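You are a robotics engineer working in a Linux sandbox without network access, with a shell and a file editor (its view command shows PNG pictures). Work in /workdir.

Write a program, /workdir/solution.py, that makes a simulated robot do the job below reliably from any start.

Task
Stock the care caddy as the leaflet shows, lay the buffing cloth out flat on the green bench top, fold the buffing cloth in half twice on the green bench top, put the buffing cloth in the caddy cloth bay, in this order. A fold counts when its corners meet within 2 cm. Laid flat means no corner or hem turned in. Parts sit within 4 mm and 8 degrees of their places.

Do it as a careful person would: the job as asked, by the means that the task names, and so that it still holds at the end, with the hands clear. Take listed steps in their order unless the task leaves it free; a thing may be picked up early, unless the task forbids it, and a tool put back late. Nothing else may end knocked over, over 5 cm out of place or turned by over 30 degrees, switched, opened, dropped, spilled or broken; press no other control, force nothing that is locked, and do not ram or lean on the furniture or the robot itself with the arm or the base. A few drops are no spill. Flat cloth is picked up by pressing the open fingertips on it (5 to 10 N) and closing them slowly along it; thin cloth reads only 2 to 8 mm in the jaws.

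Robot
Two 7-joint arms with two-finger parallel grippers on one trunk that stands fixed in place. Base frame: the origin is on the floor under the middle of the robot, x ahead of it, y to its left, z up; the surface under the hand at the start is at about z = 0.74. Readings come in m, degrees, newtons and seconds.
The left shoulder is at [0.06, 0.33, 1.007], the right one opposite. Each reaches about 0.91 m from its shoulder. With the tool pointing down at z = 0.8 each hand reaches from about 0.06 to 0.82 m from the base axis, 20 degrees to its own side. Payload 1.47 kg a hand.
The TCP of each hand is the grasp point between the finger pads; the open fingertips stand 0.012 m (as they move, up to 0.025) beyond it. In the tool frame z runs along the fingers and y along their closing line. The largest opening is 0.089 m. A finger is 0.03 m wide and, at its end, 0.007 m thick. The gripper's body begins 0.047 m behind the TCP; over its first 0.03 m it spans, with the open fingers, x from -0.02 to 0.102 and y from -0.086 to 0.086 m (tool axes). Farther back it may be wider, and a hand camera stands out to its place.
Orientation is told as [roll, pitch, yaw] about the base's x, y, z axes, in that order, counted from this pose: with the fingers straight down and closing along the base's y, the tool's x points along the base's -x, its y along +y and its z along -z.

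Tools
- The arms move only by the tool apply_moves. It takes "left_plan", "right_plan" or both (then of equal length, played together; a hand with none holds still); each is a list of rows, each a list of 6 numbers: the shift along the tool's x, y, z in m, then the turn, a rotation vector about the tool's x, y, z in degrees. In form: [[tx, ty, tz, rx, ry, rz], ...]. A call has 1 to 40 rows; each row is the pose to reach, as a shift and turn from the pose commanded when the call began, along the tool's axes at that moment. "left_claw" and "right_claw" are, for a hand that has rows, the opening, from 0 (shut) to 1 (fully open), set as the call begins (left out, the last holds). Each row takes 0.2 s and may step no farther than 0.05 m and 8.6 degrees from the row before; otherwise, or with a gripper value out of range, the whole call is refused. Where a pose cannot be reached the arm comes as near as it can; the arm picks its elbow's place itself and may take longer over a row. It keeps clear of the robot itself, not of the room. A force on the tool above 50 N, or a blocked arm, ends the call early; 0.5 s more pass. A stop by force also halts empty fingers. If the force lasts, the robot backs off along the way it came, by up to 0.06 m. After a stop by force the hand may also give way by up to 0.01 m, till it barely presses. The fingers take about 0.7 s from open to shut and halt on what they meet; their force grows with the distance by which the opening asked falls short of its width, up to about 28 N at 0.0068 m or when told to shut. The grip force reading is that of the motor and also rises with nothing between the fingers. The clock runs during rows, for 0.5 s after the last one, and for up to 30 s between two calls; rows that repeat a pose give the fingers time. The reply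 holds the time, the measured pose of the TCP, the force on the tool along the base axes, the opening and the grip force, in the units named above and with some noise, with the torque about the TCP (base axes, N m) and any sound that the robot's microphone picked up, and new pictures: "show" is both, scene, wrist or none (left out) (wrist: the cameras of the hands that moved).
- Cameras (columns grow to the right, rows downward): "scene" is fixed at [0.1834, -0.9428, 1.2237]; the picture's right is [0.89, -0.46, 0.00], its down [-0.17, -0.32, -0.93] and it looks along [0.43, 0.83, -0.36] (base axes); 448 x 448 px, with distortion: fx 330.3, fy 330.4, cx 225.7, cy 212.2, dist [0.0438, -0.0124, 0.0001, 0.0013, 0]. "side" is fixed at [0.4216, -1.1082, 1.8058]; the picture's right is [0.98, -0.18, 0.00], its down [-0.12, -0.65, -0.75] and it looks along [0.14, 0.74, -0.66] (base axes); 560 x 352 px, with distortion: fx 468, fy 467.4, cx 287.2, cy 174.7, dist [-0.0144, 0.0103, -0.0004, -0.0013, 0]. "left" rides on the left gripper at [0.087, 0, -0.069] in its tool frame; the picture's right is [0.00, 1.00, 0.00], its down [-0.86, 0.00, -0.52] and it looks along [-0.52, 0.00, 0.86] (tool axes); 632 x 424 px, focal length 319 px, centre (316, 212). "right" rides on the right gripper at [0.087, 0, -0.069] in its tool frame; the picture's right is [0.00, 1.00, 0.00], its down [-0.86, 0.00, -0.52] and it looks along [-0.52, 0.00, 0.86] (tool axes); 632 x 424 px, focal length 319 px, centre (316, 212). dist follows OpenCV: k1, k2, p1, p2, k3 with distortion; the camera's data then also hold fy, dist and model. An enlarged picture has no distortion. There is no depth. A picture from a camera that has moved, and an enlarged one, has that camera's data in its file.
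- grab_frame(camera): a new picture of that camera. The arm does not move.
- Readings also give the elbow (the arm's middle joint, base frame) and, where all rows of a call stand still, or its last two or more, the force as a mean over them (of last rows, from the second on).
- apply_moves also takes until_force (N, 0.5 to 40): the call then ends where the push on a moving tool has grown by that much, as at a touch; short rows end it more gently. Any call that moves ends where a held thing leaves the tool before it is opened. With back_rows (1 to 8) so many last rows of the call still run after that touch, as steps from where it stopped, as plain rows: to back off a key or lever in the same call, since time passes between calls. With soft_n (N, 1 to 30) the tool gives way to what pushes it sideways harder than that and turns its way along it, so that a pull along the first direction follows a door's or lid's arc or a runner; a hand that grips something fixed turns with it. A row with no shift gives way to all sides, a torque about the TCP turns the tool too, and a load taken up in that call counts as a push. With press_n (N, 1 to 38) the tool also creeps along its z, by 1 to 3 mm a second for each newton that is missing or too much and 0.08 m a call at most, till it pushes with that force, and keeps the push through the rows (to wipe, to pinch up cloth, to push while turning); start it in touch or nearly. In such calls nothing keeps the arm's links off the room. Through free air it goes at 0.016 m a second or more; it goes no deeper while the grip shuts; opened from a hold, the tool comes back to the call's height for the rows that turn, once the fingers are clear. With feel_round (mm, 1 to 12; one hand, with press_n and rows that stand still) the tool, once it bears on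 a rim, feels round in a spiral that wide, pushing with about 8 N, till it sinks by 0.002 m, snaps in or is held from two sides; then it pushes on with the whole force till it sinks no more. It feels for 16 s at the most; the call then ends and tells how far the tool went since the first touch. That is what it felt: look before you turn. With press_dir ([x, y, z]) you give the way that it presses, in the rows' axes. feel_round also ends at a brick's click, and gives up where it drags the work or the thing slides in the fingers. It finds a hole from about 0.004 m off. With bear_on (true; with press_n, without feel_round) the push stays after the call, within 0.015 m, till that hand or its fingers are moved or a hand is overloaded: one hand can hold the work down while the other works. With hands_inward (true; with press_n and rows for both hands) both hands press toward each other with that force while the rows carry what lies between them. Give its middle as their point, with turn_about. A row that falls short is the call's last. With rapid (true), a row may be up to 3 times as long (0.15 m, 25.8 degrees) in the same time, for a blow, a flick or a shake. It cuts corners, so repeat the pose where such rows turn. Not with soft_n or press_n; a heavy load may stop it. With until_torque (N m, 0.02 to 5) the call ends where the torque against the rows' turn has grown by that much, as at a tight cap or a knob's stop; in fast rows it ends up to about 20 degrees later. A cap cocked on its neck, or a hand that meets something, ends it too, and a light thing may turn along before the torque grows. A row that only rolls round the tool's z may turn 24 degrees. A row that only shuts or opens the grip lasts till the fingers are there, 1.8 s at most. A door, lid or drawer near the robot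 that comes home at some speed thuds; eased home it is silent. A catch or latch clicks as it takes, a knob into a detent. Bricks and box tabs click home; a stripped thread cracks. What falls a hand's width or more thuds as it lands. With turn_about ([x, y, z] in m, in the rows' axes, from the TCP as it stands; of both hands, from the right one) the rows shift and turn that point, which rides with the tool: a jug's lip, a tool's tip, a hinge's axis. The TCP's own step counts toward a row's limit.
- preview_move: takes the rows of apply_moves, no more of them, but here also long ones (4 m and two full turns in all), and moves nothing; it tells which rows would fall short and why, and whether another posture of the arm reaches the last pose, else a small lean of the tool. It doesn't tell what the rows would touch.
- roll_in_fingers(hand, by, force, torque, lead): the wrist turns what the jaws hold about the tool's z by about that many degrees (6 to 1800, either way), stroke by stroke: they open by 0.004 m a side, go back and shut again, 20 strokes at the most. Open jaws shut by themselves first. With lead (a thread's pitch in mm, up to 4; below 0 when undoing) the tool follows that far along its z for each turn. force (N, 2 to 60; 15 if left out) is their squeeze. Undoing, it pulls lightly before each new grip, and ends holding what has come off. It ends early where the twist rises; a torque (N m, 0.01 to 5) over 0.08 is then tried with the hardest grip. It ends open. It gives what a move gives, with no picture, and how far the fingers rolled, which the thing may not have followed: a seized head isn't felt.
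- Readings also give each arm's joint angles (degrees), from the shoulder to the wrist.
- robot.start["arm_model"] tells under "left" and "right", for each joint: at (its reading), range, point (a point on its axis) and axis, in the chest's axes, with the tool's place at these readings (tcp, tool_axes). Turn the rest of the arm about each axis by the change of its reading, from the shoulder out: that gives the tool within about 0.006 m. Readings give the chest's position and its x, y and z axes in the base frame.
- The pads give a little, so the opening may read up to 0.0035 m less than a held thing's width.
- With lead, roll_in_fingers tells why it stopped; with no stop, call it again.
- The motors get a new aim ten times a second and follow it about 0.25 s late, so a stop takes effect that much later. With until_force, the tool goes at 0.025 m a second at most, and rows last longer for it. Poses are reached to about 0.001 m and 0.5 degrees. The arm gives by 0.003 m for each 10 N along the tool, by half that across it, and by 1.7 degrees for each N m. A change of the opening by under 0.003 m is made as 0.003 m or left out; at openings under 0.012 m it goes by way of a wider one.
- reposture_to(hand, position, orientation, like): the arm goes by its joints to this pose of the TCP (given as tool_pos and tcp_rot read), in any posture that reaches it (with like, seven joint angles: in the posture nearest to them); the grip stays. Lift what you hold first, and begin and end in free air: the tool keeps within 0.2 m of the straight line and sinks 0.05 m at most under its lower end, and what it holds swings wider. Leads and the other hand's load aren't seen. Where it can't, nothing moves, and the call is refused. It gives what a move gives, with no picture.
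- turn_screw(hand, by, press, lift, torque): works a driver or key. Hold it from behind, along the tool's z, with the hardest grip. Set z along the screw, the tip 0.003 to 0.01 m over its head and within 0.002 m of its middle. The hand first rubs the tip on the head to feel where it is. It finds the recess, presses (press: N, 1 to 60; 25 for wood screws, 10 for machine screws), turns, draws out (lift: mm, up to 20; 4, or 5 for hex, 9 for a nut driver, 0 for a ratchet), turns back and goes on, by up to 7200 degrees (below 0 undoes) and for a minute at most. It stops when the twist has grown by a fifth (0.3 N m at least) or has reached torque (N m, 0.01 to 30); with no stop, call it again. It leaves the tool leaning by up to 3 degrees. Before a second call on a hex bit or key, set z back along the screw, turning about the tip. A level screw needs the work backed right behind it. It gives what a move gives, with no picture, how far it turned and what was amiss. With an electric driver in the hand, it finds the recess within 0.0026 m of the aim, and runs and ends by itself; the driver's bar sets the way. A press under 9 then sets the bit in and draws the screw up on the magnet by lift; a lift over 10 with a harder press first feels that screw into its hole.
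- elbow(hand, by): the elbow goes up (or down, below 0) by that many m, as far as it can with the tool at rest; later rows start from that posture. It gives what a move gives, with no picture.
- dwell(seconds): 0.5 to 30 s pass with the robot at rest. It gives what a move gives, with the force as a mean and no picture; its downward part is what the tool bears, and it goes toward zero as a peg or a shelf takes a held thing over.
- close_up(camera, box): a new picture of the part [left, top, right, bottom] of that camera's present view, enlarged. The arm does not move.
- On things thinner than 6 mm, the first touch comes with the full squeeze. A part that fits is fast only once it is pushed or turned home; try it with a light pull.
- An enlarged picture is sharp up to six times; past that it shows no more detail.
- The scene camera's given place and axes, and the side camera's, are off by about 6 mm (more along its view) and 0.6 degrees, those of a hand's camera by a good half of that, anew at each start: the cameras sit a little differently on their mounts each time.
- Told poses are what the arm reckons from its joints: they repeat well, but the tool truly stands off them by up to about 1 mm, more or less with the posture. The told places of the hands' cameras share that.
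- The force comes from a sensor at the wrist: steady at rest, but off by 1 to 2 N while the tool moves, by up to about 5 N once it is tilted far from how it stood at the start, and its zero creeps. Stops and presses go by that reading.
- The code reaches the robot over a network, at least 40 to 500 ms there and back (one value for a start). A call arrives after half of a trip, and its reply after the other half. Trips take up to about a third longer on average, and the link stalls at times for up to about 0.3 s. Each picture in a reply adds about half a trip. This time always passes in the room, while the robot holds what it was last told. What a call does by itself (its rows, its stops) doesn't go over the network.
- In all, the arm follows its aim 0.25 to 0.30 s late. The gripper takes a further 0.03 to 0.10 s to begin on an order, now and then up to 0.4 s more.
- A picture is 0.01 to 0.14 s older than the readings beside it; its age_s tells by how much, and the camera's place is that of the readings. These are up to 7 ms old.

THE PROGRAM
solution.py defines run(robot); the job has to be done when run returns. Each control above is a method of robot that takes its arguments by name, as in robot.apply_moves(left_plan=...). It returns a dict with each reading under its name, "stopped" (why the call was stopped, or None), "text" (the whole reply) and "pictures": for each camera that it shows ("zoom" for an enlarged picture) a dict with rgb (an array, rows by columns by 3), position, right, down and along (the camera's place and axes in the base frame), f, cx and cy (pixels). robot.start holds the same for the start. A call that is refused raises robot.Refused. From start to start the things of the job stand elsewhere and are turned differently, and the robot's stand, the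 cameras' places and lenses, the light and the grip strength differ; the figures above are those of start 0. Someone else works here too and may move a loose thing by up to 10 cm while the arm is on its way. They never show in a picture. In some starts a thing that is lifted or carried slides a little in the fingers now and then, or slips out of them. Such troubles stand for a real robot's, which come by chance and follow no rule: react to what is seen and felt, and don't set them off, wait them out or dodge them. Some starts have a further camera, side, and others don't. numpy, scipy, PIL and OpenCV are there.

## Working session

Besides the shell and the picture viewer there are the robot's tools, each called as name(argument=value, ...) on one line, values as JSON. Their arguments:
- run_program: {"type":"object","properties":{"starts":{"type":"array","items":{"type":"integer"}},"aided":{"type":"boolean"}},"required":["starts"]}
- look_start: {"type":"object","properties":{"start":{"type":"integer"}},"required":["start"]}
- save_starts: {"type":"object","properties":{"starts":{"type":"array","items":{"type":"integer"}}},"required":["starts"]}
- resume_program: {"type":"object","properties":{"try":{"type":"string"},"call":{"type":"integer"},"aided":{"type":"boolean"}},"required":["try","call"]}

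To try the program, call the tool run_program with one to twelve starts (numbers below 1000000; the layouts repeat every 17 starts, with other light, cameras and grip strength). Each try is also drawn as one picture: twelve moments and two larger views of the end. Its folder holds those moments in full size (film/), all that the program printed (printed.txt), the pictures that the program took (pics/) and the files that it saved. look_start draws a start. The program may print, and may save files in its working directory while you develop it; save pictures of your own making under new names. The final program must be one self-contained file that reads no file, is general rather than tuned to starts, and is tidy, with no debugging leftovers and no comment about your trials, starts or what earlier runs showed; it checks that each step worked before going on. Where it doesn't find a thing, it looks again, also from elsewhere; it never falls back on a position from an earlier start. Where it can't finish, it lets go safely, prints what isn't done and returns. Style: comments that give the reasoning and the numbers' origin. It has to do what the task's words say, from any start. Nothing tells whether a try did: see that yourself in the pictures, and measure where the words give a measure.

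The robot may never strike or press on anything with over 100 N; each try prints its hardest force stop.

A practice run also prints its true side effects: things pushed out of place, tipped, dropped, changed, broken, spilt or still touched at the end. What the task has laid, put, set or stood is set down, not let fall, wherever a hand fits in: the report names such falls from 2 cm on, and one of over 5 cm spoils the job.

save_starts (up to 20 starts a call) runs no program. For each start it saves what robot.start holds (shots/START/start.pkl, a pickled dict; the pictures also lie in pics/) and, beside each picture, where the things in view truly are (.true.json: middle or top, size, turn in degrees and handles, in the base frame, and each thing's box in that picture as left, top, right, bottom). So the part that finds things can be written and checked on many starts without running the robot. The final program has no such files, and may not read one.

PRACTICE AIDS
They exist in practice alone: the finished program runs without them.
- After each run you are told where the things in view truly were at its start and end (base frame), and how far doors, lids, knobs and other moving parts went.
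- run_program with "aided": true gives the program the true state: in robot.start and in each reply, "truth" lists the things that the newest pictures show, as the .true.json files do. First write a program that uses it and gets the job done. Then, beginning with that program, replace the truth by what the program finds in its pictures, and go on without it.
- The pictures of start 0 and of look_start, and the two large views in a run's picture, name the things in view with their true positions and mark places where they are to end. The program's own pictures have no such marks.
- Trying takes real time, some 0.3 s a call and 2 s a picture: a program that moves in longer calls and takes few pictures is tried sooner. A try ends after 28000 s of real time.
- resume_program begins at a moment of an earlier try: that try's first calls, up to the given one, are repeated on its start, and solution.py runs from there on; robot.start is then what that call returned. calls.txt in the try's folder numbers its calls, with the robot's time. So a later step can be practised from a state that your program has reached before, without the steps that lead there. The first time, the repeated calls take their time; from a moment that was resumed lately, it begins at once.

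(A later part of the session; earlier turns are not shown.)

```bash
cd /workdir && sed -n 238,292p dev/g_cloth.py; cat dev/a_motion.py
```

```text
                rig.play(path, step=0.02, until_force=8)
        if self.holding:
            rig.grip(self.holding, self.BITE, rows=2)
            self.lift_off()

    def fingertip(self, hand):
        pos, rot = self.rig.pose(hand)
        return pos + tip_length(0.01) * rot[:, 2]

    # -- laying it out flat -----------------------------------------------------------
    def pairs(self, outline):
        """Pairs of tips, one for the left hand and one for the right, the most promising first, each with how like a
        whole hem it looks. Else two far apart do: hung between them, the cloth opens and shows more corners."""
        rated, openness = [], min(outline.area / SIDE ** 2, 0.95)
        for a, b in itertools.permutations(outline.tips(), 2):
            way, length = unit(b.point - a.point), np.linalg.norm(b.point - a.point)
            if way[1] > 0.15 or length < 0.16:
                continue
            angles = np.degrees(np.arccos(np.clip([a.inward @ way, -b.inward @ way], -1, 1)))
            angles *= np.sign(cross2(way, np.array([a.inward, b.inward]))) * np.sign(cross2(way, outline.centre - a.point))
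            across = cross2(way, outline.points - a.point[:2])
            beyond = min(across.max(), -across.min())       # a hem has all of the cloth on one side
            hem = np.exp(-(max(abs(length - 0.28) - 0.02, 0) / 0.03) ** 2 - (((angles - 45) / 40) ** 2).sum() - (beyond / 0.05) ** 2)
            rating = (0.1 + a.merit) * (0.1 + b.merit) * (hem + 0.3 * (1 - openness) ** 2 * min(length / SIDE, 1) ** 3)
            tries = sum(max(np.linalg.norm(a.point - p), np.linalg.norm(b.point - q)) < 0.06 for p, q in self.spent)
            rated.append((rating * 0.4 ** tries * (1 - 0.3 * way[1]), a, b, hem))
        return [pair for _, *pair in sorted(rated, key=lambda r: -r[0])]

    def lay_points(self, pinches, way, back, travel):
        """Where the fingertips go that pinch at these points. Side by side they lift the cloth till it hangs free,
        and trail it along `way` into its place, or so far `back` of that. A `travel` as long as what hangs lands it taut."""
        left, right = pinches
        hanging = SIDE - self.BITE      # the rest is in the jaws
        start = at((self.near + back + (0 if way[0] > 0 else travel + 0.06), self.right + 0.015), BENCH + hanging + 0.028)
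        end = start + travel * way
        stages = [start, at(start + 0.005 * way, BENCH + hanging + 0.01), at(end, BENCH + max(hanging - travel, 0) + 0.035),
                  at(end, BENCH + 0.016), at(end + self.variant("on", 0.075) * way, BENCH + 0.009)]
        span = np.linalg.norm(right - left) * heading(90)
        shift = start + span / 2 - (left + right) / 2
        return {hand: [point, at(point + 0.25 * shift, BENCH + 0.12)] + [stage + side * span for stage in stages]
                for hand, point, side in zip(HANDS, pinches, (1, 0))}

    def lay_plan(self, outline, tips, askew, *course):
        """A plan for laying the cloth by these tips, or None. Pleats that run along the line between the hands let
        it hang as a plain sheet; the more they are `askew` to it, the more they turn its sides in."""
        line = bearing(tips[1].point - tips[0].point)
        # An own corner tells how its hem runs.
        twists = [(tip.merit > 0.3) * np.clip(wrap(bearing(tip.inward) - line - 45, 90), -30, 30) for tip in tips]
        closings = [line + np.copysign(90 - askew, wrap(bearing(tip.inward) - line, 180)) + twist for tip, twist in zip(tips, twists)]
        pinches = [outline.bite(tip.point, closing, self.BITE) for tip, closing in zip(tips, closings)]
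        if any(point is None for point in pinches):
            return None
        points = self.lay_points([at(point, BENCH) for point in pinches], *course)
        close = np.linalg.norm(pinches[1] - pinches[0]) < 0.215 and askew == 0      # upright, the wrists need that much
        routes = {}
import itertools

import cv2
import numpy as np
from scipy import ndimage, optimize
from scipy.spatial.distance import cdist
from scipy.spatial.transform import Rotation

HANDS = ("left", "right")
OTHER = {"left": "right", "right": "left"}
UP = np.array([0.0, 0.0, 1.0])
BENCH = 0.74                                # height of the bench top, as given

# ---------------------------------------------------------------------------
# The hand, from the robot's description
# ---------------------------------------------------------------------------
FINGERS_DOWN = np.diag([-1.0, 1.0, -1.0])   # tool axes at roll = pitch = yaw = 0
FULL_OPENING = 0.089
CAMERA_AT = np.array([0.087, 0.0, -0.069])  # in the tool's frame


class Failed(Exception):
    """A step could not be done; the text says which."""


def tip_length(opening):
    """How far the fingertips stand beyond the TCP. They swing on links, from
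    0.012 m when open to 0.025 m (the values between: touched on the bench)."""
    return float(np.interp(opening, [0.0, 0.022, 0.044, 0.067, 0.089],
                           [0.0242, 0.025, 0.0237, 0.0195, 0.012]))


def hand_boxes(opening):
    """The hand as boxes (two corners each, tool frame), measured in pictures
    of one hand taken by the other. The first ten are the fingers and their links."""
    tip, pad = tip_length(opening), opening / 2
    finger = [(0.0, 0.008, 0.008), (0.008, 0.040, 0.014), (0.040, 0.052, 0.024),
              (0.052, 0.064, 0.033), (0.064, 0.095, 0.044)]     # from and to (behind the tip), thickness
    boxes = [[(-0.016, side * pad, tip - end), (0.016, side * (pad + thick), tip - start)]
             for side in (1, -1) for start, end, thick in finger]
    boxes += [[(-0.024, -0.053, -0.100), (0.030, 0.053, -0.047)],     # body
              [(-0.038, -0.053, -0.190), (0.038, 0.053, -0.100)],
              [(-0.058, -0.016, -0.122), (-0.030, 0.016, -0.080)],    # box on its back
              [(0.030, -0.006, -0.130), (0.075, 0.006, -0.090)],      # the camera and its stalk
              [(0.073, -0.016, -0.100), (0.112, 0.016, -0.063)]]
    return np.array(boxes)


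def box_points(box, spacing):
    """Points on a box's faces, corners included, at most `spacing` apart."""
    counts = np.ceil(np.abs(box[1] - box[0]) / spacing).astype(int) + 1
    index = np.indices(counts).reshape(3, -1).T
    index = index[((index == 0) | (index == counts - 1)).any(1)]
    return box[0] + index / (counts - 1) * (box[1] - box[0])


def hand_points(opening, spacing=0.011):
    return np.vstack([box_points(box, spacing) for box in hand_boxes(opening)])


class Block:
    """An obstacle: a box whose upright edges are rounded by `radius`, so also a cylinder."""

    def __init__(self, centre, axes, half, radius=0.0):
        self.centre, self.axes, self.half, self.radius = centre, axes, np.array(half), radius

    def points(self):
        return self.centre + box_points(np.array([-self.half, self.half]), 0.05) @ self.axes.T

    def distance(self, points):
        beyond = np.maximum(np.abs((points - self.centre) @ self.axes) - self.half, 0)
        sideways = np.maximum(np.hypot(beyond[..., 0], beyond[..., 1]) - self.radius, 0)
        return np.hypot(sideways, beyond[..., 2])


def turn(axis, angle):
    """Rotation matrix about a unit axis, angle in radians (Rodrigues)."""
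    x, y, z = axis
    cross = np.array([[0, -z, y], [z, 0, -x], [-y, x, 0]])
    return np.eye(3) + np.sin(angle) * cross + (1 - np.cos(angle)) * cross @ cross


def rotvec(matrix):
    return Rotation.from_matrix(matrix).as_rotvec()


def heading(degrees):
    """Level unit vector at that angle from the base's x."""
    return np.array([np.cos(np.radians(degrees)), np.sin(np.radians(degrees)), 0.0])


def bearing(vector):
    return float(np.degrees(np.arctan2(vector[1], vector[0])))


def wrap(degrees, period=360.0):
    return (degrees + period / 2) % period - period / 2


def unit(vector):
    return np.asarray(vector, float) / max(np.linalg.norm(vector), 1e-9)


def at(xy, z):
    return np.array([xy[0], xy[1], z], float)


def attitude(yaw, lean=0.0, toward=0.0):
    """Tool axes: fingers down, turned by yaw, then leant so that the tips
    swing by `lean` degrees toward the heading `toward`."""
    return (turn(np.cross(heading(toward), UP), np.radians(lean))
            @ turn(UP, np.radians(yaw)) @ FINGERS_DOWN)


# ---------------------------------------------------------------------------
# Kinematics. The robot does not keep its arms off the room, so every path is
# first played through on this model.
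# ---------------------------------------------------------------------------
class Chain:
    """One arm, built from robot.start["arm_model"]."""

    HAND = hand_points(0.06, spacing=0.035)

    def __init__(self, model, chest):
        self.zero = np.radians(model["at"])
        self.limits = np.radians(model["range"])
        self.points = np.array(model["point"]) + chest
        self.axes = np.array([unit(a) for a in model["axis"]])
        self.tcp = np.array(model["tcp"]) + chest
        self.tool = np.array(model["tool_axes"]).T
        self.shoulder = self.points[0]

    def forward(self, q):
        """TCP, tool axes, and each joint's point and axis at the angles q."""
        rot, shift = np.eye(3), np.zeros(3)
        points, axes = np.empty((7, 3)), np.empty((7, 3))
        for i in range(7):
            points[i] = rot @ self.points[i] + shift
            axes[i] = rot @ self.axes[i]
            rot = rot @ turn(self.axes[i], q[i] - self.zero[i])
            shift = points[i] - rot @ self.points[i]
        return rot @ self.tcp + shift, rot @ self.tool, points, axes

    @staticmethod
    def swivel(points):
        """Angle of the elbow about the line shoulder-wrist; 0 is on top, and
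        it grows toward the robot's left."""
        line = unit(points[4] - points[0])
        left = unit(np.cross(UP, line))
        elbow = points[3] - points[0]
        return np.arctan2(elbow @ left, elbow @ np.cross(line, left))

    def solve(self, q, pos, rot, swivel=None, rounds=8):
        """Joint angles for a pose by least-norm steps from q, which is how
        the robot itself picks its elbow. None if the pose is not reached."""
        q = np.array(q, float)
        for _ in range(rounds):
            p, r, points, axes = self.forward(q)
            error = np.r_[pos - p, rotvec(rot @ r.T)]
            jac = np.vstack([np.cross(axes, p - points).T, axes.T])
            if swivel is not None:
                now = self.swivel(points)
                slope = [(self.swivel(self.forward(q + 1e-4 * e)[2]) - now) / 1e-4
                         for e in np.eye(7)]
                jac = np.vstack([jac, 0.2 * np.array(slope)])
                error = np.r_[error, 0.2 * (swivel - now)]
            if np.abs(error).max() < 3e-4:
                return q
            step = jac.T @ np.linalg.solve(jac @ jac.T + 1e-5 * np.eye(len(error)), error)
            q += step * min(1.0, 0.4 / np.abs(step).max())
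        return None

    def posture(self, pos, rot, swivel, like=None):
        """Joint angles with the elbow above, swung by `swivel` (radians). The shoulder's three
        joints can put it there in two ways; the one is taken that is nearer to the angles `like`."""
        azimuth = np.radians(bearing(pos - self.shoulder))
        sense = self.axes[0][2]        # the left arm counts its odd joints the other way
        side = np.sign(swivel)
        seed = np.array([sense * (azimuth + 1.3 * side), 0.5 * abs(side),
                         -sense * 1.3 * side, 1.9, 0.0, 1.2, 0.0])
        r = self.forward(seed)[1]
        seed[6] = sense * np.arctan2(rot[:, 0] @ r[:, 1], rot[:, 0] @ r[:, 0])
        q = self.solve(seed, pos, rot, swivel, rounds=40)
        if q is None:
            return None
        twins = np.array([q, np.r_[q[0] + np.pi, -q[1], q[2] + np.pi, q[3:]]])
        twins[:, 0::2] = wrap(twins[:, 0::2], 2 * np.pi)
        if like is None or np.argmin(np.abs(twins - like)[:, :3].sum(1)) == 0:
            return twins[0]
        return self.solve(twins[1], pos, rot, swivel)

    def spheres(self, q):
        """Centres and radii of spheres round the links and on the hand. The
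        housings at the elbow stand 0.115 m out to one side, those at the wrist 0.08 m."""
        p, r, points, axes = self.forward(q)
        elbow, wrist = points[3], points[4]
        housing = elbow + 0.07 * axes[3]
        arm = [elbow, housing, points[2], 0.6 * housing + 0.4 * wrist, 0.3 * elbow + 0.7 * wrist,
               wrist + 0.035 * axes[5], wrist - 0.035 * axes[5], points[6]]
        return (np.vstack([arm, p - 0.21 * r[:, 2], p + self.HAND @ r.T]),
                np.r_[np.full(9, 0.048), np.zeros(len(self.HAND))])


def between(start, goal, share, spin):
    """The pose part of the way from start to goal. `spin` adds whole turns
    about the fingers' axis, to go round the way that joint 7 has room for."""
    (p0, r0), (p1, r1) = start, goal
    axis = np.cross(r0[:, 2], r1[:, 2])
    swing = np.arctan2(np.linalg.norm(axis), r0[:, 2] @ r1[:, 2])
    axis = unit(axis)
    rest = (turn(axis, swing) @ r0).T @ r1
    twist = np.arctan2(rest[1, 0], rest[0, 0]) + 2 * np.pi * spin
    return (p0 + share * (p1 - p0), turn(axis, share * swing) @ r0 @ turn(UP, share * twist),
            np.degrees(np.hypot(swing, twist)))


class Rig:
    """The robot, moved by poses in the base frame."""

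    # Swivels of the elbows to choose from, the usual one first. The left elbow leans inward, away
    # from the wall, and so far that the upper arm does not pass the upright, where it could flip.
    SWIVELS = {"left": np.radians([-30, -45, -60, -15, -75, 20, 40]), "right": np.radians([0, -25, -50, 20])}
    # Room kept to the joints' ends (degrees): near them the robot swings its elbow.
    MARGIN = np.radians([[12, 12, 12, 22, 12, 12, 35], [12, 12, 12, 10, 12, 12, 35]])

    def __init__(self, robot):
        self.robot = robot
        self.now = robot.start
        chest = np.array(robot.start["chest position"])
        self.chain = {h: Chain(robot.start["arm_model"][h], chest) for h in HANDS}
        self.mount = {h: np.zeros(6) for h in HANDS}   # the cameras' errors, once measured
        self.light = {}                                # the green top's colour in each
        self.wall_y = None
        self.obstacles = []      # Blocks that the whole arm keeps off

    def call(self, name, **args):
        reply = getattr(self.robot, name)(**args)
        if "left_tool_pos" in reply:
            self.now = reply
        return reply

    def pose(self, hand):
        rot = Rotation.from_euler("xyz", self.now[hand + "_tcp_rot"], degrees=True)
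        return np.array(self.now[hand + "_tool_pos"]), rot.as_matrix() @ FINGERS_DOWN

    def joints(self):
        return {h: np.radians(self.now[h + "_joint angles"]) for h in HANDS}

    def opening(self, hand):
        return self.now[hand + "_gripper_width"]

    # -- planning -------------------------------------------------------------
    def room(self, joints, hands):
        """The least distance of these arms from the wall, the obstacles and the other arm. The
        robot itself halts where a link comes within 0.03 m of the other arm, so that much is taken off."""
        spheres = {h: self.chain[h].spheres(joints[h]) for h in HANDS}
        (left, left_radii), (right, right_radii) = spheres.values()
        link = (left_radii[:, None] + right_radii) > 0
        least = (cdist(left, right) - left_radii[:, None] - right_radii - np.where(link, 0.035, 0.012)).min()
        for centres, radii in (spheres[h] for h in hands):
            if self.wall_y is not None:
                least = min(least, (self.wall_y - centres[:, 1] - radii).min())
            for block in self.obstacles:
                least = min(least, (block.distance(centres) - radii).min())
        return least

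    def slack(self, joints, hands):
        """The least room that any joint has beyond its margin (radians). An upper arm that
        comes upright with the elbow bent sideways can flip over, so that counts as an end too."""
        least = np.inf
        for q, limits in ((joints[h], self.chain[h].limits) for h in hands):
            upright = max(abs(q[1]) - np.radians(15), 0.6 - abs(np.sin(q[2])))
            least = min(least, upright, (np.array([q - limits[:, 0], limits[:, 1] - q]) - self.MARGIN).min())
        return least

    def follow(self, joints, rows, lenient=False):
        """Joint angles after the hands' rows, or None if an arm falls short or comes
        too near a joint's end or an obstacle (unless it is leaving). What was planned
        is done leniently, as an elbow is never quite where the plan had it."""
        slack = min(self.slack(joints, rows) - 0.03, 0) - 0.12 * lenient
        room = min(self.room(joints, rows) - 0.004, 0.008) - 0.004 * lenient
        joints = dict(joints)
        for poses in zip(*rows.values()):
            for hand, pose in zip(rows, poses):
                joints[hand] = self.chain[hand].solve(joints[hand], *pose)
                if joints[hand] is None:
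                    return None
            if self.slack(joints, rows) < slack or self.room(joints, rows) < room:
                return None
        return joints

    def way(self, paths, joints=None, lenient=False):
        """The whole turns about the fingers (see `between`) with which the hands get along
        their paths, and the joint angles then; None for both if they can't."""
        joints = joints or self.joints()
        starts = {h: self.chain[h].forward(joints[h])[:2] for h in paths}
        for turns in itertools.product((0, 1, -1), repeat=len(paths)):
            spins = dict(zip(paths, turns))
            end = self.follow(joints, self.rows(starts, paths, 0.05, 12.0, spins), lenient)
            if end is not None:
                return spins, end
        return None, None

    def postures(self, poses, choices=None, room=0.012):
        """One after another, the joint angles that put these hands at their poses with that much room."""
        found = {h: {} for h in poses}
        orders = itertools.product(*(range(len(self.SWIVELS[h][:choices])) for h in poses))
        for order in sorted(orders, key=sum):
            joints = self.joints()
            for hand, i in zip(poses, order):
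                if i not in found[hand]:
                    usual = found[hand].get(0)
                    q = self.chain[hand].posture(*poses[hand], self.SWIVELS[hand][i], usual)
                    # The elbow has to get there from its usual place without the upper arm passing the upright.
                    found[hand][i] = None if i and q is not None and q[1] * usual[1] < 0 and abs(usual[1]) > 0.26 else q
                joints[hand] = found[hand][i]
                if found[hand].get(0) is None:      # out of reach, whatever the elbow does
                    return
            if all(q is not None for q in joints.values()):
                if self.slack(joints, poses) >= 0 and self.room(joints, poses) >= room:
                    yield joints

    def rehearsals(self, paths, choices=None, room=0.012):
        """One after another, the joint angles at the paths' first poses from which the hands get through the rest."""
        starts = {h: path[0] for h, path in paths.items()}
        rows = self.rows(starts, {h: path[1:] for h, path in paths.items()}, 0.06, 15.0)
        return (joints for joints in self.postures(starts, choices, room) if self.follow(joints, rows) is not None)

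    def rehearse(self, paths, choices=None):
        return next(self.rehearsals(paths, choices), None)

    def fits(self, hand, poses):
        """Whether the hand, in its usual posture, can go through these poses."""
        return self.rehearse({hand: poses}, choices=1) is not None

    @staticmethod
    def rows(starts, paths, step, degrees, spins=None):
        """The hands' paths, cut alike into rows of at most step and degrees."""
        here = dict(starts)
        rows = {h: [] for h in paths}
        for i in range(len(next(iter(paths.values())))):
            spin = {h: spins[h] if spins and i == 0 else 0 for h in paths}
            count = max(max(np.linalg.norm(paths[h][i][0] - here[h][0]) / step,
                            between(here[h], paths[h][i], 0, spin[h])[2] / degrees) for h in paths)
            count = max(1, int(np.ceil(count)))
            for h in paths:
                rows[h] += [between(here[h], paths[h][i], k / count, spin[h])[:2]
                            for k in range(1, count + 1)]
                here[h] = paths[h][i]
        return rows

    # -- moving ---------------------------------------------------------------
    def play(self, paths, step=0.04, degrees=8.0, hold=0, grip=None, anyway=False, **options):
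        """Move the hands together through their lists of (position, axes).
        `anyway` is for short moves that must not be refused, such as letting go and lifting off."""
        spins = self.way(paths)[0] or self.way(paths, lenient=True)[0]
        if spins is None and not anyway:
            raise Failed(f"there is no clear way for the {' and '.join(paths)} arm")
        starts = {h: self.pose(h) for h in paths}
        rows = {h: r + r[-1:] * hold for h, r in self.rows(starts, paths, step, degrees, spins).items()}
        for first in range(0, len(next(iter(rows.values()))), 40):
            for h in paths:
                pos, rot = starts[h]
                part = rows[h][first:first + 40]
                options[h + "_plan"] = [np.r_[(p - pos) @ rot, np.degrees(rotvec(rot.T @ r))].tolist()
                                        for p, r in part]
                if grip is not None:
                    options[h + "_claw"] = float(np.clip(grip / FULL_OPENING, 0, 1))
                starts[h] = part[-1]
            reply = self.call("apply_moves", **options)
            if reply["stopped"]:
                break
        return reply

    def go(self, hand, pos, rot=None, **options):
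        rot = self.pose(hand)[1] if rot is None else rot
        return self.play({hand: [(np.asarray(pos, float), rot)]}, **options)

    def grip(self, hands, opening, rows=1, **options):
        """Set the opening (m) with the arms at rest."""
        for h in [hands] if isinstance(hands, str) else hands:
            options[h + "_plan"] = [[0.0] * 6] * rows
            options[h + "_claw"] = float(np.clip(opening / FULL_OPENING, 0, 1))
        return self.call("apply_moves", **options)

    def swing_elbow(self, hand, goal=None, tolerance=8.0):
        """Bring the elbow to where it is at the joint angles `goal`, or to its usual place. The robot goes there
        by its joints; in steps of 25 degrees that leaves the tool where it is. But from a posture of another kind
        the tool swings wide, which is only done high above the things: False if it is not done for that reason."""
        chain, (pos, rot), joints = self.chain[hand], self.pose(hand), self.joints()
        now = chain.swivel(chain.forward(joints[hand])[2])
        swivel = self.SWIVELS[hand][0] if goal is None else chain.swivel(chain.forward(goal)[2])
        last = chain.posture(pos, rot, swivel, goal)
        if last is None or np.abs(last - joints[hand]).max() < np.radians(tolerance):
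            return True
        if self.slack({**joints, hand: last}, [hand]) < -0.2 or self.room({**joints, hand: last}, [hand]) < 0:
            return True
        steps = [joints[hand]]
        for value in np.linspace(now, swivel, int(np.ceil(abs(swivel - now) / np.radians(25))) + 1)[1:-1]:
            q = chain.solve(steps[-1], pos, rot, value, rounds=30)
            if q is not None and self.slack({hand: q}, [hand]) > -0.15:
                steps.append(q)
        steps.append(last)
        for passed in (np.linspace(a, b, 9) for a, b in zip(steps, steps[1:])):
            swept = np.array([chain.spheres(q)[0][-len(chain.HAND):] for q in passed])
            room = min(self.room({**joints, hand: q}, [hand]) for q in passed)
            if np.abs(swept - swept[0]).max() > 0.03 and (swept[..., 2].min() < BENCH + 0.14 or room < -0.03):
                return False
        try:
            for q in steps[1:]:
                self.call("reposture_to", hand=hand, position=pos.tolist(),
                          orientation=list(self.now[hand + "_tcp_rot"]), like=np.degrees(q).tolist())
        except self.robot.Refused:
            pass        # nothing has moved then, and the next move is checked from where the elbow is
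        return True

    def prepare(self, paths):
        """Swing the elbows, if need be, so that the hands get along these paths. False if they can't."""
        if self.way(paths)[0] is not None:
            return True
        room = min(self.room(self.joints(), paths) - 0.004, 0.012)
        for joints in itertools.islice(self.rehearsals({h: [self.pose(h)] + p for h, p in paths.items()}, room=room), 3):
            for hand in paths:
                self.swing_elbow(hand, joints[hand], 2.0)
            if self.way(paths)[0] is not None:
                return True
        return self.way(paths, lenient=True)[0] is not None
```

```bash
cd /workdir && cat dev/d_bench.py dev/dbg.py dev/story.py dev/both.sh dev/xs.py dev/sum.py dev/wr.py
```

```text
# ---------------------------------------------------------------------------
# What is known of the room, and getting about in it
# ---------------------------------------------------------------------------
HOVER = 0.90        # TCP height at which the fingertips clear the tallest bottle by 0.02 m


class Bench:
    """Looks round, keeps track of the things, and takes the hands from place to place."""

    def __init__(self, robot):
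        self.rig = Rig(robot)
        self.steps = leaflet_steps()
        self.parts = sum(self.steps, [])
        self.caddy = self.leaflet = self.front = self.heap = None
        self.views = [hand_view(self.rig, hand, robot.start) for hand in HANDS]
        self.map_room()

    # -- the room ---------------------------------------------------------------
    def map_room(self):
        """The bench's edges, the leaflet and the caddy, from the pictures so far."""
        front, left = green_edges(self.views)
        self.front = self.front if front is None else front
        if left is not None:
            self.rig.wall_y = left - 0.012      # the edge is good to that much
        self.leaflet = Leaflet.find(self.views)
        self.rig.obstacles = [] if self.leaflet is None else Leaflet.blocks(self.leaflet)
        self.caddy = self.caddy or Caddy.find(self.views)

    def get_ready(self):
        """The hands start with joint 7 near its end, where the elbows would swing out. The left elbow has
        to pass the upright to get to its place; with the hand high and well out, that swings it least."""
        rig = self.rig
        rig.play({"left": [(at((0.48, rig.pose("left")[0][1]), 1.07), attitude(150))],
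                  "right": [(rig.pose("right")[0], attitude(-120))]})
        for hand in HANDS:
            rig.swing_elbow(hand)

    def look_round(self):
        """Get the arms ready, find the caddy and measure the cameras' mounts on it."""
        rig = self.rig
        self.get_ready()
        if rig.wall_y is None:
            self.views.append(self.look_from("left", [(rig.pose("left")[0], attitude(90))]))
            self.map_room()
        self.park("left")
        for spot in ((0.55, -0.15), (0.55, 0.1), (0.5, -0.4)):
            if self.caddy is None:
                self.views.append(self.overview("right", spot, 0.42))
                self.map_room()
        if self.caddy is None:
            raise Failed("the caddy is not to be seen")
        self.calibrate()
        self.views.append(self.overview("right", self.caddy.point((-0.10, 0.06), BENCH), 0.42))
        self.map_room()
        for part in self.parts:
            best = 0.0
            for view in self.views[::-1]:
                pose, value = part.find(view, self.mask(view, part), self.floor()) if best < 0.6 else (None, 0)
                if pose is not None and value > best:
                    part.pose, best = pose, value

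    def calibrate(self):
        """Pockets leave 1 mm of play and the camera's place is told to 3.5 mm only.
        Seen from three sides, the caddy's edges give both its pose and that error."""
        centre = self.caddy.point((0, -0.08), HOVER + 0.01)
        azimuth = bearing(centre - self.rig.chain["right"].shoulder)
        views = [self.look_from("right", [self.leant("right", centre - back * heading(yaw), attitude(yaw))
                                          for back in (0.0, 0.03, -0.03, 0.06)])
                 for yaw in azimuth + np.array([290, 180, 70])]
        self.caddy = Caddy.find(views, self.caddy.pose[:2])
        if self.caddy is None:
            raise Failed("the caddy is not to be seen")
        self.caddy.fit(views)
        self.rig.mount["right"] = self.caddy.fit(views, mount=np.zeros(6))
        self.views[HANDS.index("right")].seat(self.rig.mount["right"])
        self.views += views

    # -- getting about ----------------------------------------------------------
    def leant(self, hand, pos, rot):
        """The pose, with the fingers leant outward (or, close by, inward) as
        far as the arm's reach needs; or None."""
        outward = at(pos - self.rig.chain[hand].shoulder, 0)
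        for lean in np.radians([0, 10, 20, 30]) * np.sign(np.linalg.norm(outward) - 0.45):
            pose = pos, turn(np.cross(unit(outward), UP), lean) @ rot
            if self.rig.fits(hand, [pose]):
                return pose
        return None

    def travel(self, hand, pose, **options):
        """Go to a pose above the things on the bench; if the straight way is barred,
        by way of a point where the arm and the wrist are in the middle of their ranges."""
        rig, shoulder = self.rig, self.rig.chain[hand].shoulder
        pos, rot = rig.pose(hand)
        if pos[2] < HOVER - 0.05:
            path = {hand: [self.leant(hand, at(pos, HOVER), rot) or (at(pos, HOVER), rot)]}
            rig.prepare(path)
            rig.play(path, anyway=True)

        def via(end, height):
            azimuth = bearing(end[0] - shoulder)
            point = at(shoulder + 0.42 * heading(azimuth), max(end[0][2], height))
            point[1] = min(point[1], (rig.wall_y or 1) - 0.2)
            return point, attitude(azimuth + 180)

        for _ in range(3):
            usual = rig.swing_elbow(hand, tolerance=25 if hand == "right" else 60)
            start = rig.pose(hand)
            paths = [[pose]] + [[via(end, height) for end in ends] + [pose]
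                                for height in (0.98, 1.12) for ends in ([pose], [start], [start, pose])]
            path = next((path for path in paths if usual and rig.prepare({hand: path})), None)
            if path is not None or not rig.fits(hand, [pose]):
                break
            # Boxed in at the edge of its range: toward that middle there is always more room.
            print("   BOXED", hand)
            middle = via(start, 1.1)[0], attitude(bearing(-start[1][:, 0]))
            rig.go(hand, *between(start, middle, 0.5, 0)[:2], step=0.015, degrees=4, anyway=True)
        reply = rig.play({hand: path or [pose]}, **options)
        if reply["stopped"] or np.linalg.norm(rig.pose(hand)[0] - pose[0]) > 0.01:
            raise Failed(f"the {hand} hand did not get to {np.round(pose[0], 3)}")

    def park(self, hand):
        """Out of the other hand's way and sight."""
        y = min(0.48, (self.rig.wall_y or 0.45) - 0.11) if hand == "left" else -0.3
        pos = np.array([0.38, y, 1.0])
        if np.linalg.norm(self.rig.pose(hand)[0] - pos) > 0.02:
            self.travel(hand, (pos, attitude(180)), grip=0.03)

    def look_from(self, hand, poses):
        """A picture from the first of these poses that the arm can take."""
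        for pose in poses:
            if pose is not None and self.rig.fits(hand, [pose]):
                self.travel(hand, pose, hold=1)
                return hand_view(self.rig, hand)
        raise Failed(f"the {hand} hand cannot get its camera there")

    def overview(self, hand, spot, height, yaws=(180, 150, 210, 120, 240), lean=18):
        """A picture from `height` above the bench, nearly straight down on the spot."""
        poses = []
        for back in (0.0, 0.05, 0.1, 0.15):
            for yaw in yaws:
                rot = attitude(yaw, lean, yaw + 180)
                eye = at(spot, BENCH + height) - (back, 0, 0)
                poses.append((eye - rot @ CAMERA_AT, rot))
        return self.look_from(hand, poses)

    # -- the things -------------------------------------------------------------
    def floor(self, near=None, radius=0.0):
        """Points 4 mm apart where a loose part can be: on the bench, on the caddy or in its bay."""
        points = level_grid(*REACHED, 0.004, BENCH).reshape(-1, 3)
        if near is not None:
            points = points[np.linalg.norm(points[:, :2] - near[:2], axis=1) < radius]
        # The bench goes on 0.02 m in front of its green top.
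        keep = ((points[:, 0] > (self.front or 0) - 0.015) & (points[:, 1] < (self.rig.wall_y or 1))
                & (np.abs(points[:, 1] - self.caddy.pose[1] - 0.1) < 0.5))
        for block in self.rig.obstacles:
            keep &= block.distance(points) > 0.006
        points[:, 2] = self.caddy.height(points)
        return points[keep]

    def mask(self, view, but=None):
        """The picture without the leaflet, and without the parts that stand in front of `but`."""
        def away(part):
            return np.inf if part is None or part.pose is None else np.linalg.norm((part.pose[0] - view.pos)[:2])

        bodies = [block.points() for block in self.rig.obstacles]
        if but is not None and but.shape.main == "grey" and self.front is not None:
            # The room's floor, seen past the bench's front, is grey too.
            bodies.append(level_grid((self.front - 0.62, -1), (self.front, 1), 0.04, BENCH).reshape(-1, 3))
        for part in self.parts:
            if away(part) < away(but):
                bodies += part.shape.bodies(*part.pose)
        return view.without(bodies, margin=2)

    def note_parts(self, view, parts, fallen=False):
        """Update these parts' poses from a picture; gives those that it shows."""
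        shown = []
        for part in parts:
            mask, found = self.mask(view, part), (None, 0)
            if part.pose is not None:
                middle = part.block().centre
                found = part.find(view, mask, self.floor(middle, 0.012), not part.upright())
            if found[0] is None:
                found = max((part.find(view, mask, self.floor(), f) for f in {False, fallen}), key=lambda r: r[1])
            if found[0] is not None:
                part.pose, part.sure = found
                shown.append(part)
        return shown

    def hunt(self, part, last=None):
        """Look for a part, standing or fallen, from one place after another."""
        last = last if part.pose is None else part.pose[0]
        part.pose = None
        spots = [self.caddy.point(xy, BENCH) for xy in ((-0.15, -0.08), (-0.1, 0.25), (0.05, -0.15))]
        for yaws in ((180, 150, 210), (100, 120, 80), (270, 250, 290)):
            for spot in ([] if last is None else [last + 0.09 * heading(yaws[0] + 180)]) + spots:
                try:
                    view = self.overview("right", spot, 0.34, yaws, lean=8)
                except Failed:
                    continue
                self.note_parts(view, [p for p in self.parts if p is not part and not p.seated])
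                if self.note_parts(view, [part], fallen=True):
                    return
        raise Failed(f"the {part.name} is not to be seen")

    def clearance(self, points, poses, but=None):
        """The least distance of these points, taken to each of the poses, from the
        other things. The caddy and the bench count 0.01 m more: nothing there tips over."""
        points = np.vstack([pos + points @ rot.T for pos, rot in poses])
        blocks = self.rig.obstacles + [p.block() for p in self.parts if p is not but and p.pose is not None]
        firm = min(self.caddy.distance(points).min(), points[:, 2].min() - BENCH)
        return min([block.distance(points).min() for block in blocks] + [firm + 0.01 * (firm > 0.001)])

    def free_spots(self, part):
        """A few places on the green top, near the part, that are well clear of everything else."""
        points = level_grid((self.front + 0.05, self.caddy.pose[1] - 0.2),
                            (self.caddy.pose[0] + 0.05, self.caddy.pose[1] + 0.35), 0.02, BENCH).reshape(-1, 3)
        blocks = self.rig.obstacles + [p.block() for p in self.parts if p is not part and p.pose is not None]
        room = np.min([block.distance(points) for block in blocks + [self.caddy]], 0)
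        merit = np.minimum(room, 0.07) - 0.1 * np.linalg.norm(points - part.pose[0], axis=1)
        spots = []
        for point in points[np.argsort(-merit)]:
            if len(spots) < 4 and all(np.linalg.norm(point - spot) > 0.05 for spot in spots):
                spots.append(point)
        return spots

    def recheck_caddy(self, view):
        """Fit the caddy's pose afresh to a close picture. False, with the caddy
        found anew, if it is not where it was."""
        filled, mask = [p.key for p in self.parts if p.seated], self.mask(view)
        fresh = Caddy(self.caddy.pose)
        fresh.fit([view], [mask], filled)
        if fresh.misfit > 0.6:
            fresh = Caddy.find([view], self.caddy.pose[:2]) or fresh
            fresh.fit([view], [mask], filled)
        moved = np.linalg.norm((fresh.pose - self.caddy.pose) * (1, 1, 0.1))
        self.misfit = fresh.misfit
        if fresh.misfit < 0.6:
            self.caddy = fresh
            for part in self.parts:
                part.pose = part.seat(fresh) if part.seated else part.pose
        return moved < 0.004 or fresh.misfit > 0.6

    def shows_seated(self, view, part):
        """Whether the part's edges above the rim are where they are when it stands in its pocket."""
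        seat, mask = part.seat(self.caddy), self.mask(view, part)
        pose, agreed = part.refine(view, mask, seat, 0.004, part.depth + 0.001)
        likeness = part.shape.likeness(view, pose[0][None], pose[1], mask, part.depth + 0.001)[0]
        print('     seat',part.key,(pose[0]-seat[0])*1e3,round(agreed,2),round(likeness,2))
        return agreed > 0.4 and likeness > 0.2 and np.linalg.norm(pose[0] - seat[0]) < 0.0025


# ======================= DEBUG =======================
import time,pickle,traceback
np.set_printoptions(precision=1,suppress=True,linewidth=170)
_Rig=Rig
class Rig(_Rig):
    def __init__(s,robot):
        super().__init__(robot); s.truth={}; s.t0=time.time(); s.n=0; s.note(robot.start); s.tag=''; s.log=[]
    def note(s,r):
        for t in r.get('truth') or []: s.truth[t['name']]=t
    def call(s,name,**a):
        if name=='reposture_to' and np.abs(np.radians(a['like'])-s.joints()[a['hand']]).max()>1: print('   WIDE',s.n+1,a['hand'],np.degrees(s.joints()[a['hand']]).round(),np.round(a['like']),a['position'])
        try: r=super().call(name,**a)
        except s.robot.Refused as e: print('   REFUSED',name,e,a.get('hand'),a.get('like'),np.degrees(s.joints()[a.get('hand','left')])); raise
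        s.note(r); s.n+=1
        if 'other arm' in r['text']: print('   ARMS',round(s.room(s.joints(),[]),3),[np.degrees(q).round().tolist() for q in s.joints().values()])
        for l in r['text'].split('\n'):
            if not l.startswith(('left_','right_','clock','chest','stops so far','taken','left joints allow','right joints allow')) and 'times; it has' not in l and 'as much as was asked' not in l and l.strip(): s.log.append(f'{s.n} {l}'); QUIET and any(q in l for q in QUIET) or print('   !',s.n,l[:160])
        return r
    def say(s,tag,h):
        r=s.now
        print(f"#{s.n} {tag} t={r['clock']} rt={time.time()-s.t0:.0f} {h[0]} p={r[h+'_tool_pos']} F={r[h+'_wrist_force']} w={r[h+'_gripper_width']} g={r[h+'_finger_force']} sw={np.degrees(Chain.swivel(s.chain[h].forward(s.joints()[h])[2])):.0f}",flush=True)
    def cloth(s):
        t=s.truth['buffing cloth']; print('  cloth',t['own_corners'],t['lies_open'],t['top_z']); return np.array(t['own_corners'])
    def play(s,paths,**k):
        try: return super().play(paths,**k)
        except Failed:
            J=s.joints(); rows=s.rows({h:s.pose(h) for h in paths},paths,0.04,10.)
            for ps in zip(*rows.values()):
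                J2=dict(J,**{h:s.chain[h].solve(J[h],*p) for h,p in zip(rows,ps)}); bad=any(q is None for q in J2.values())
                if bad or s.slack(J2,rows)<0 or s.room(J2,rows)<0.008:
                    print('   WHY',list(rows),[(p[0]*1000).round() for p in ps],[np.degrees(q).round() for q in J.values()],None if bad else (round(s.slack(J2,rows),2),round(s.room(J2,rows),3))); break
                J=J2
            raise
QUIET=[]
_hand_view=hand_view
def hand_view(rig,hand,reply=None):
    reply=reply or rig.call('grab_frame',camera=hand)
    v=_hand_view(rig,hand,reply); v.n=rig.n
    import sys
    pickle.dump(dict(pic=reply['pictures'].get('zoom') or reply['pictures'][hand],hand=hand,mount=rig.mount[hand],light=v.light,read={k:x for k,x in rig.now.items() if k not in('pictures','text')},truth=dict(rig.truth),who=sys._getframe(1).f_code.co_name),open(f'p{rig.n:03d}{hand[0]}.pkl','wb'))
    return v
# story.py RUN_startS [from [to]]: top views and side snapshots in order
exec(open('/workdir/dev/ld.py').read())
import os
ims=[]; N=int(os.environ.get('N',330))
for spec in sys.argv[1:]:
    run,*r=spec.split(':'); lo=int(r[0]) if r and r[0] else 0; hi=int(r[1]) if len(r)>1 else 9999
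    run=run.replace('/','_start')
    fs=sorted(glob.glob(f'runs/{run}/p*r.pkl')+([] if os.environ.get('TOP') else glob.glob(f'runs/{run}/x*.pkl')),key=lambda f:int(os.path.basename(f)[1:4]))
    for f in fs:
        b=os.path.basename(f); n=int(b[1:4])
        if not lo<=n<=hi: continue
        if b[0]=='x':
            im=pickle.load(open(f,'rb'))['pic']['rgb'][:,:,::-1]; h,w=im.shape[:2]; im=np.ascontiguousarray(im[:,max(w-h,0)//2:max(w-h,0)//2+h])
        else:
            d=pickle.load(open(f,'rb'))
            if d['who'] not in ('look','enlarged') or d['pic']['f']<345: continue
            v=load(f); o=outline_of(v)
            if o is None: continue
            im=draw_outline(v,o,d['truth'].get('buffing cloth',{}).get('own_corners'),size=N,span=max(0.25,np.ptp(o.points,axis=0).max()+0.07))
        im=cv2.resize(im,(N,N),interpolation=cv2.INTER_AREA); cv2.putText(im,run.split('start')[1]+' '+b[1:-4],(4,16),0,0.5,(255,255,255),2); ims.append(im)
montage(ims,min(1980//N,len(ims)),size=(N,N)); print(len(ims))
# both.sh RUN/S cols WxH : top views above the snapshots
cd /workdir; r=$1; cut -c1-250 runs/${r/\//_start}/log.txt; TOP=1 N=${N:-300} python3 dev/story.py $r; cp v/a.png v/c.png; python3 dev/xs.py $2 $3 "$r:w" "$r:x"; python3 -c "
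import cv2,numpy as np
a=cv2.imread('v/a.png');c=cv2.imread('v/c.png');w=max(a.shape[1],c.shape[1]);P=lambda i:np.pad(i,((0,0),(0,w-i.shape[1]),(0,0)));cv2.imwrite('v/a.png',np.vstack([P(c),P(a)]))"
# xs.py RUN/S pattern cols size : montage of snapshots
import sys,glob,pickle,os,cv2,numpy as np
ims=[]; cols=int(sys.argv[1]); W,H=map(int,sys.argv[2].split('x'))
for spec in sys.argv[3:]:
    run,pat=spec.split(':')
    for f in sorted(glob.glob(f'/workdir/runs/{run.replace("/","_start")}/{pat}*.pkl'),key=lambda f:os.path.basename(f)[1:4]):
        im=pickle.load(open(f,'rb'))['pic']['rgb'][:,:,::-1]; h,w=im.shape[:2]; k=min(w,int(h*W/H)); im=cv2.resize(np.ascontiguousarray(im[:,(w-k)//2:(w-k)//2+k]),(W,H),interpolation=cv2.INTER_AREA)
        cv2.putText(im,os.path.basename(f)[1:-4],(4,16),0,0.5,(255,255,255),2); ims.append(im)
while len(ims)%cols: ims.append(ims[0]*0)
cv2.imwrite(os.environ.get('O','/workdir/v/a.png'),np.vstack([np.hstack(ims[k:k+cols]) for k in range(0,len(ims),cols)]))
import sys,glob,re
for d in sorted(glob.glob(f'/workdir/runs/{sys.argv[1]}_*'),key=lambda s:int(s.split('start')[1])):
    out=[]
    for l in open(d+'/log.txt'):
        if 'LOOK' in l:
            m=re.search(r'folds=(\w+) open=([\d.]+)',l); out.append(('F'+m[1]+':' if m[1]!='None' else '')+m[2].lstrip('0'))
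        elif ' chose ' in l:
            v=eval('['+l.split('] [')[-1]); out.append(('I' if v[3] else 'a')+('<' if v[1]<0 else '>')+(str(v[0]) if v[0] else '')+('s' if v[2]<200 else ''))
        elif ' wipe ' in l: out.append('W%d'%l.count('['))
        elif ' fold ' in l: out.append('fold')
        elif ' away ' in l: out.append('away')
        elif ' trail ' in l: out.append('T')
        elif ' stretched' in l: out[-1]+='+'
        elif 'With the cloth' in l: out.append('!!'+l[16:50].strip())
        elif 'BOXED' in l: out.append('BOX')
        elif l.startswith('DONE'): out.append('DONE')
        elif l.startswith('rt'): out.append(l.strip())
        elif 'Error' in l or 'Failed:' in l: out.append('['+l.strip()[-60:]+']')
    print(d.split('/')[-1],' '.join(out))
# wr.py RUN[/S][:lo:hi] [l|r]: per lay one row of wrist close-ups and the next top view
exec(open('/workdir/dev/ld.py').read())
import os
spec,*r=sys.argv[1].split(':'); hs=sys.argv[2] if len(sys.argv)>2 else 'l'
lo=int(r[0]) if r and r[0] else 0; hi=int(r[1]) if len(r)>1 else 9999
run=glob.glob('runs/'+(spec.replace('/','_start') if '/' in spec else spec+'_*'))[0]
rows=[]; cur={h:[] for h in hs}
for f in sorted(glob.glob(run+'/w*.pkl')+glob.glob(run+'/p*r.pkl'),key=lambda f:int(os.path.basename(f)[1:4])):
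    b=os.path.basename(f)
    if not lo<=int(b[1:4])<=hi: continue
    if b[0]=='w':
        if b[-5] not in hs+'t' : continue
        h=b[:-4].split('_')[-1][0]
        if h not in hs: continue
        im=cv2.resize(pickle.load(open(f,'rb'))['pic']['rgb'][:,:,::-1],(330,220),interpolation=cv2.INTER_AREA); cv2.putText(im,b[1:-4],(4,16),0,0.5,(255,255,255),2); cur[h].append(im)
    elif cur[hs[0]]:
        v=load(f)
        if v.f<345: continue
        o=outline_of(v); im=draw_outline(v,o,v.d['truth'].get('buffing cloth',{}).get('own_corners'),size=220,span=0.37); im=np.hstack([im,np.zeros((220,110,3),np.uint8)])
        for h in hs: rows.append(cur[h]+[im]); cur[h]=[]
n=max(map(len,rows)); montage([x for r in rows for x in r+[r[0]*0]*(n-len(r))],n,size=(330,220))
```

```bash
cd /workdir && python3 dev/sum.py 048 | cut -c1-330; grep -h "LOOK folds=[12]\| wipe \| fold " runs/048_start4/log.txt | cut -c1-230 | tail -14; cat dev/x20.py | head -70
```

```text
048_start0 .26 a>+ .23 a>45+ .36 a>+ .55 a<+ .64 a<+ .85 W2 .97 W2 .98 W1 .99 fold F1:.52 fold F1:.51 fold F2:.26 away F2:.19 T BOX BOX .22 T .29 a<+ .25 a>+ .23 T .36 a>+ .33 a<45+ .30 T [<run_path>.Failed: the cloth is not folded and in its bay] rt 1785 1216.1 []
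048_start1 .21 a>s+ .26 a<45+ .25 T .46 a>45s+ .29 a<+ .41 T .30 a<45+ BOX BOX BOX !!there is no clear way for the left BOX BOX BOX !!there is no clear way for the left BOX .62 a>+ .58 a<45+ .58 T .34 a>s+ .30 a<45+ .76 W1 .71 a<+ .81 W2 .85 W2 .88 W2+++ .88 W1 [<run_path>.Failed: the cloth is not folded and in its bay] rt 1462 
048_start2 .24 a> BOX BOX+ .68 a>+ .89 W2 .99 fold F1:.51 fold F2:.25 away F2:.19 T .20 T .29 T .32 a>+ .46 a<+ .28 a>+ .36 T .35 a>+ .76 W1 .87 W2 .98 W1 .98 a<+ .85 W2 .98 W2 [<run_path>.Failed: the cloth is not folded and in its bay] rt 1453 991.9 []
048_start3 .22 a>s+ .24 a>+ .25 T .27 a>+ .31 a<45+ .28 T .34 a<+ .55 a<+ .56 a>+ .71 a<+ .80 W1 .91 W2 .92 W1 .98 fold F1:.48 fold F1:.48 W1 F1:.48 fold F2:.25 away F2:.12 T .19 a>+ [<run_path>.Failed: the cloth is not folded and in its bay] rt 1662 1139.7 []
048_start4 .24 a>+ .35 a>+ .28 a<45+ .33 T .41 a<+ .53 a<+ .81 W2 .96 W2 .94 W1 .95 a>+ .86 W2 .99 fold F1:.48 W1 F1:.48 W1 F1:.50 fold F2:.26 away F2:.18 T BOX BOX .25 T .28 a<+ .42 a<+ [<run_path>.Failed: the cloth is not folded and in its bay] rt 1649 1124.7 []
048_start5 .21 a>+ .26 a>45+ .50 a<+ .50 a<+ .85 W2 .99 W2 .99 fold F1:.50 fold F2:.25 away F2:.17 T BOX BOX .20 T .23 T .24 T .38 a<+ .64 a<45+ BOX .43 a>+ .72 a>45 .72 W2++ .85 W2 .91 W1 [<run_path>.Failed: the cloth is not folded and in its bay] rt 1501 1076.0 []
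048_start6 .21 a>+ .23 a<45+ .42 a>+ .48 a>45+ .48 a>45+ .73 W1 .67 a>+ .83 W2 .88 W1 .94 W2+++ .95 W2 .97 W1 .99 W1 .98 a<45+ .32 a>+ .81 W2 BOX BOX++++ .87 W1 .86 W1 .77 a>+ .83 W2 [<run_path>.Failed: the cloth is not folded and in its bay] rt 1395 1090.0 []
048_start7 .24 a<+ .43 a<45+ .84 W2 .90 W1 .88 W1 .88 a<+ .83 W2 BOX BOX BOX .87 W2+++ .89 W1 .87 a>+ .84 W2 .98 fold F1:.49 fold F2:.25 away F2:.14 T .22 T .20 T .32 a>+ .52 a>90+ .43 a>45+ [<run_path>.Failed: the cloth is not folded and in its bay] rt 1600 1187.8 []
048_start10 .19 a>s+ .22 a<45+ .42 a>s+ .35 a>45+ .66 a>45 .68 a>45+ .43 a>45+ .34 T .32 a<45+ .43 a<45+ .75 W2 .86 W1 .90 W1++++ .90 W2 .89 a<+ .88 W2 .97 W1 .98 fold F1:.48 fold F2:.32 W1 [<run_path>.Failed: the cloth is not folded and in its bay] rt 1433 1055.7 []
048_start12 .20 T .30 a>+ .62 a<+ .59 a<+ .89 W1 .98 fold F1:.49 fold F1:.50 fold F1:.49 fold F1:.49 fold F1:.49 fold F1:.47 W1 F1:.49 W1 F1:.49 fold F2:.25 away F2:.13 T .24 T .35 a>s+ .29 a>s+ .27 T [<run_path>.Failed: the cloth is not folded and in its bay] rt 1697 1128.7 []
048_start13 .18 a>s+ .19 a<90+ BOX BOX .55 a<+ .84 W1 .89 W1 .91 W1 .99 fold F1:.50 fold F1:.50 fold F1:.49 fold F1:.48 fold F1:.48 fold F1:.48 fold F1:.47 W1 F1:.49 fold F1:.48 fold F1:.48 fold F1:.48 fold F1:.48 fold F1:.48 fold [<run_path>.Failed: the cloth is not folded and in its bay] rt 1119 868.0 []
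048_start15 .20 a>s+ .23 a>+ .26 a>+ .36 a>+ .36 a<+ .67 a>+ .53 a>+ .86 W2 1.00 W1 1.01 a>+ .77 W2 .90 W2 .91 a<+ .90 W2 1.00 fold F1:.47 fold F2:.27 away F2:.15 T .17 T .27 T [<run_path>.Failed: the cloth is not folded and in its bay] rt 1481 994.3 []
#253 t=496 wipe [413, 245, -172] [427, 51, -157]
#272 t=532 wipe [514, 226, 57] [337, 30, -171]
#292 t=569 wipe [340, 257, -156]
#336 t=656 wipe [535, 271, 4] [549, 52, 3]
#357 t=694 fold [-2, 2]
#383 t=742 LOOK folds=1 open=0.48 whole=False sides [150, 302, 139, 283] stray 24 mid [620, 172] truth [[681, 31, 759], [654, 290, 765], [694, 315, 747], [704, 33, 741]] 0.5 0.767
#384 t=749 wipe [641, 267, 23]
#404 t=782 LOOK folds=1 open=0.48 whole=False sides [301, 137, 289, 150] stray 26 mid [630, 177] truth [[676, 29, 759], [716, 311, 746], [715, 317, 745], [700, 29, 741]] 0.49 0.765
#404 t=782 wipe [597, 172, 176]
#420 t=810 LOOK folds=1 open=0.50 whole=True sides [147, 289, 149, 291] stray 3 mid [568, 179] truth [[617, 38, 757], [637, 318, 746], [639, 328, 745], [643, 34, 741]] 0.5 0.76
#421 t=816 fold [-89, 1]
#443 t=854 LOOK folds=2 open=0.26 whole=True sides [150, 149, 150, 150] stray 6 mid [569, 94] truth [[623, 23, 756], [610, 45, 743], [639, 39, 763], [645, 21, 741]] 0.27 0.774
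#464 t=897 LOOK folds=2 open=0.18 whole=True sides [102, 146, 119, 141] stray 7 mid [532, -142] truth [[486, -192, 747], [491, -178, 750], [478, -208, 763], [529, -198, 747]] 0.19 0.795
def wr(c,tag,hands=HANDS,box=(106,100,526,424),snap=True):
    g=c.rig
    for h in hands:
        p=g.call('close_up',camera=h,box=list(box))['pictures']['zoom']; pickle.dump(dict(pic=p),open(f'w{g.n:03d}_{tag}_{h[0]}.pkl','wb'))
    t=g.truth['buffing cloth']; print(tag,np.round(np.array(t['own_corners'])*1e3).astype(int).tolist(),[g.opening(h) for h in hands],[np.round(c.fingertip(h)*1e3,1).tolist() for h in hands],[g.now[h+'_wrist_force'] for h in hands])
    if snap: _snap(c,tag)
def away(c,b,g,face=120,bite=0.075,press=10):
    c.folds=2; c.spot=np.array([0.554,0.062,BENCH]); o=show(c); q=o.quadrangle()[0]; m=(q+np.roll(q,1,0))/2; b.park('right')
    i=np.argmax((m-o.centre)@heading(face)); out=unit(np.cross(q[i]-q[i-1],UP))
    p=at(q.mean(0),BENCH); T=b.caddy.point(Caddy.BAY,Caddy.BAY_FLOOR)
    for way,h in itertools.product((180,90),HANDS[::-1]):
        pts=[p,at(p,0.85),at(T,0.85),T+0.04*UP,T+0.008*UP]
        plan=c.plan({h:c.routes(h,pts,bearing(out),wrap(way-bearing(out)))})
        if plan: break
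    print(way,h); P=plan[0][h]; b.travel(h,P[0],grip=bite); g.swing_elbow(h,plan[1][h]); g.go(h,P[1][0]+0.02*UP,P[1][1])
    g.go(h,P[1][0]-0.003*UP,step=0.005,until_force=4); g.grip(h,bite,rows=4,press_n=press); c.holding=[h]; wr(c,'p',[h],snap=False)
    for op in (0.055,0.035,0.018,0): g.grip(h,op,rows=3,press_n=press); wr(c,'s',[h],snap=False)
    for i in range(2,6): c.carry({h:[P[i]]}); wr(c,f'c{i}',[h]*(i in (2,5)))
    g.grip(h,0,rows=4,press_n=6)
    for op in (0.03,0.05,0.07,0.085):
        g.grip(h,op,rows=3,press_n=6); wr(c,'op',[h],snap=False)
    c.lift_off(); c.spot=T; o=show(c); print(c.neat(o,2),c.in_bay(o))
```

```bash
cd /workdir && N=330 python3 dev/story.py 048/4:355:470
```

```text
13
```

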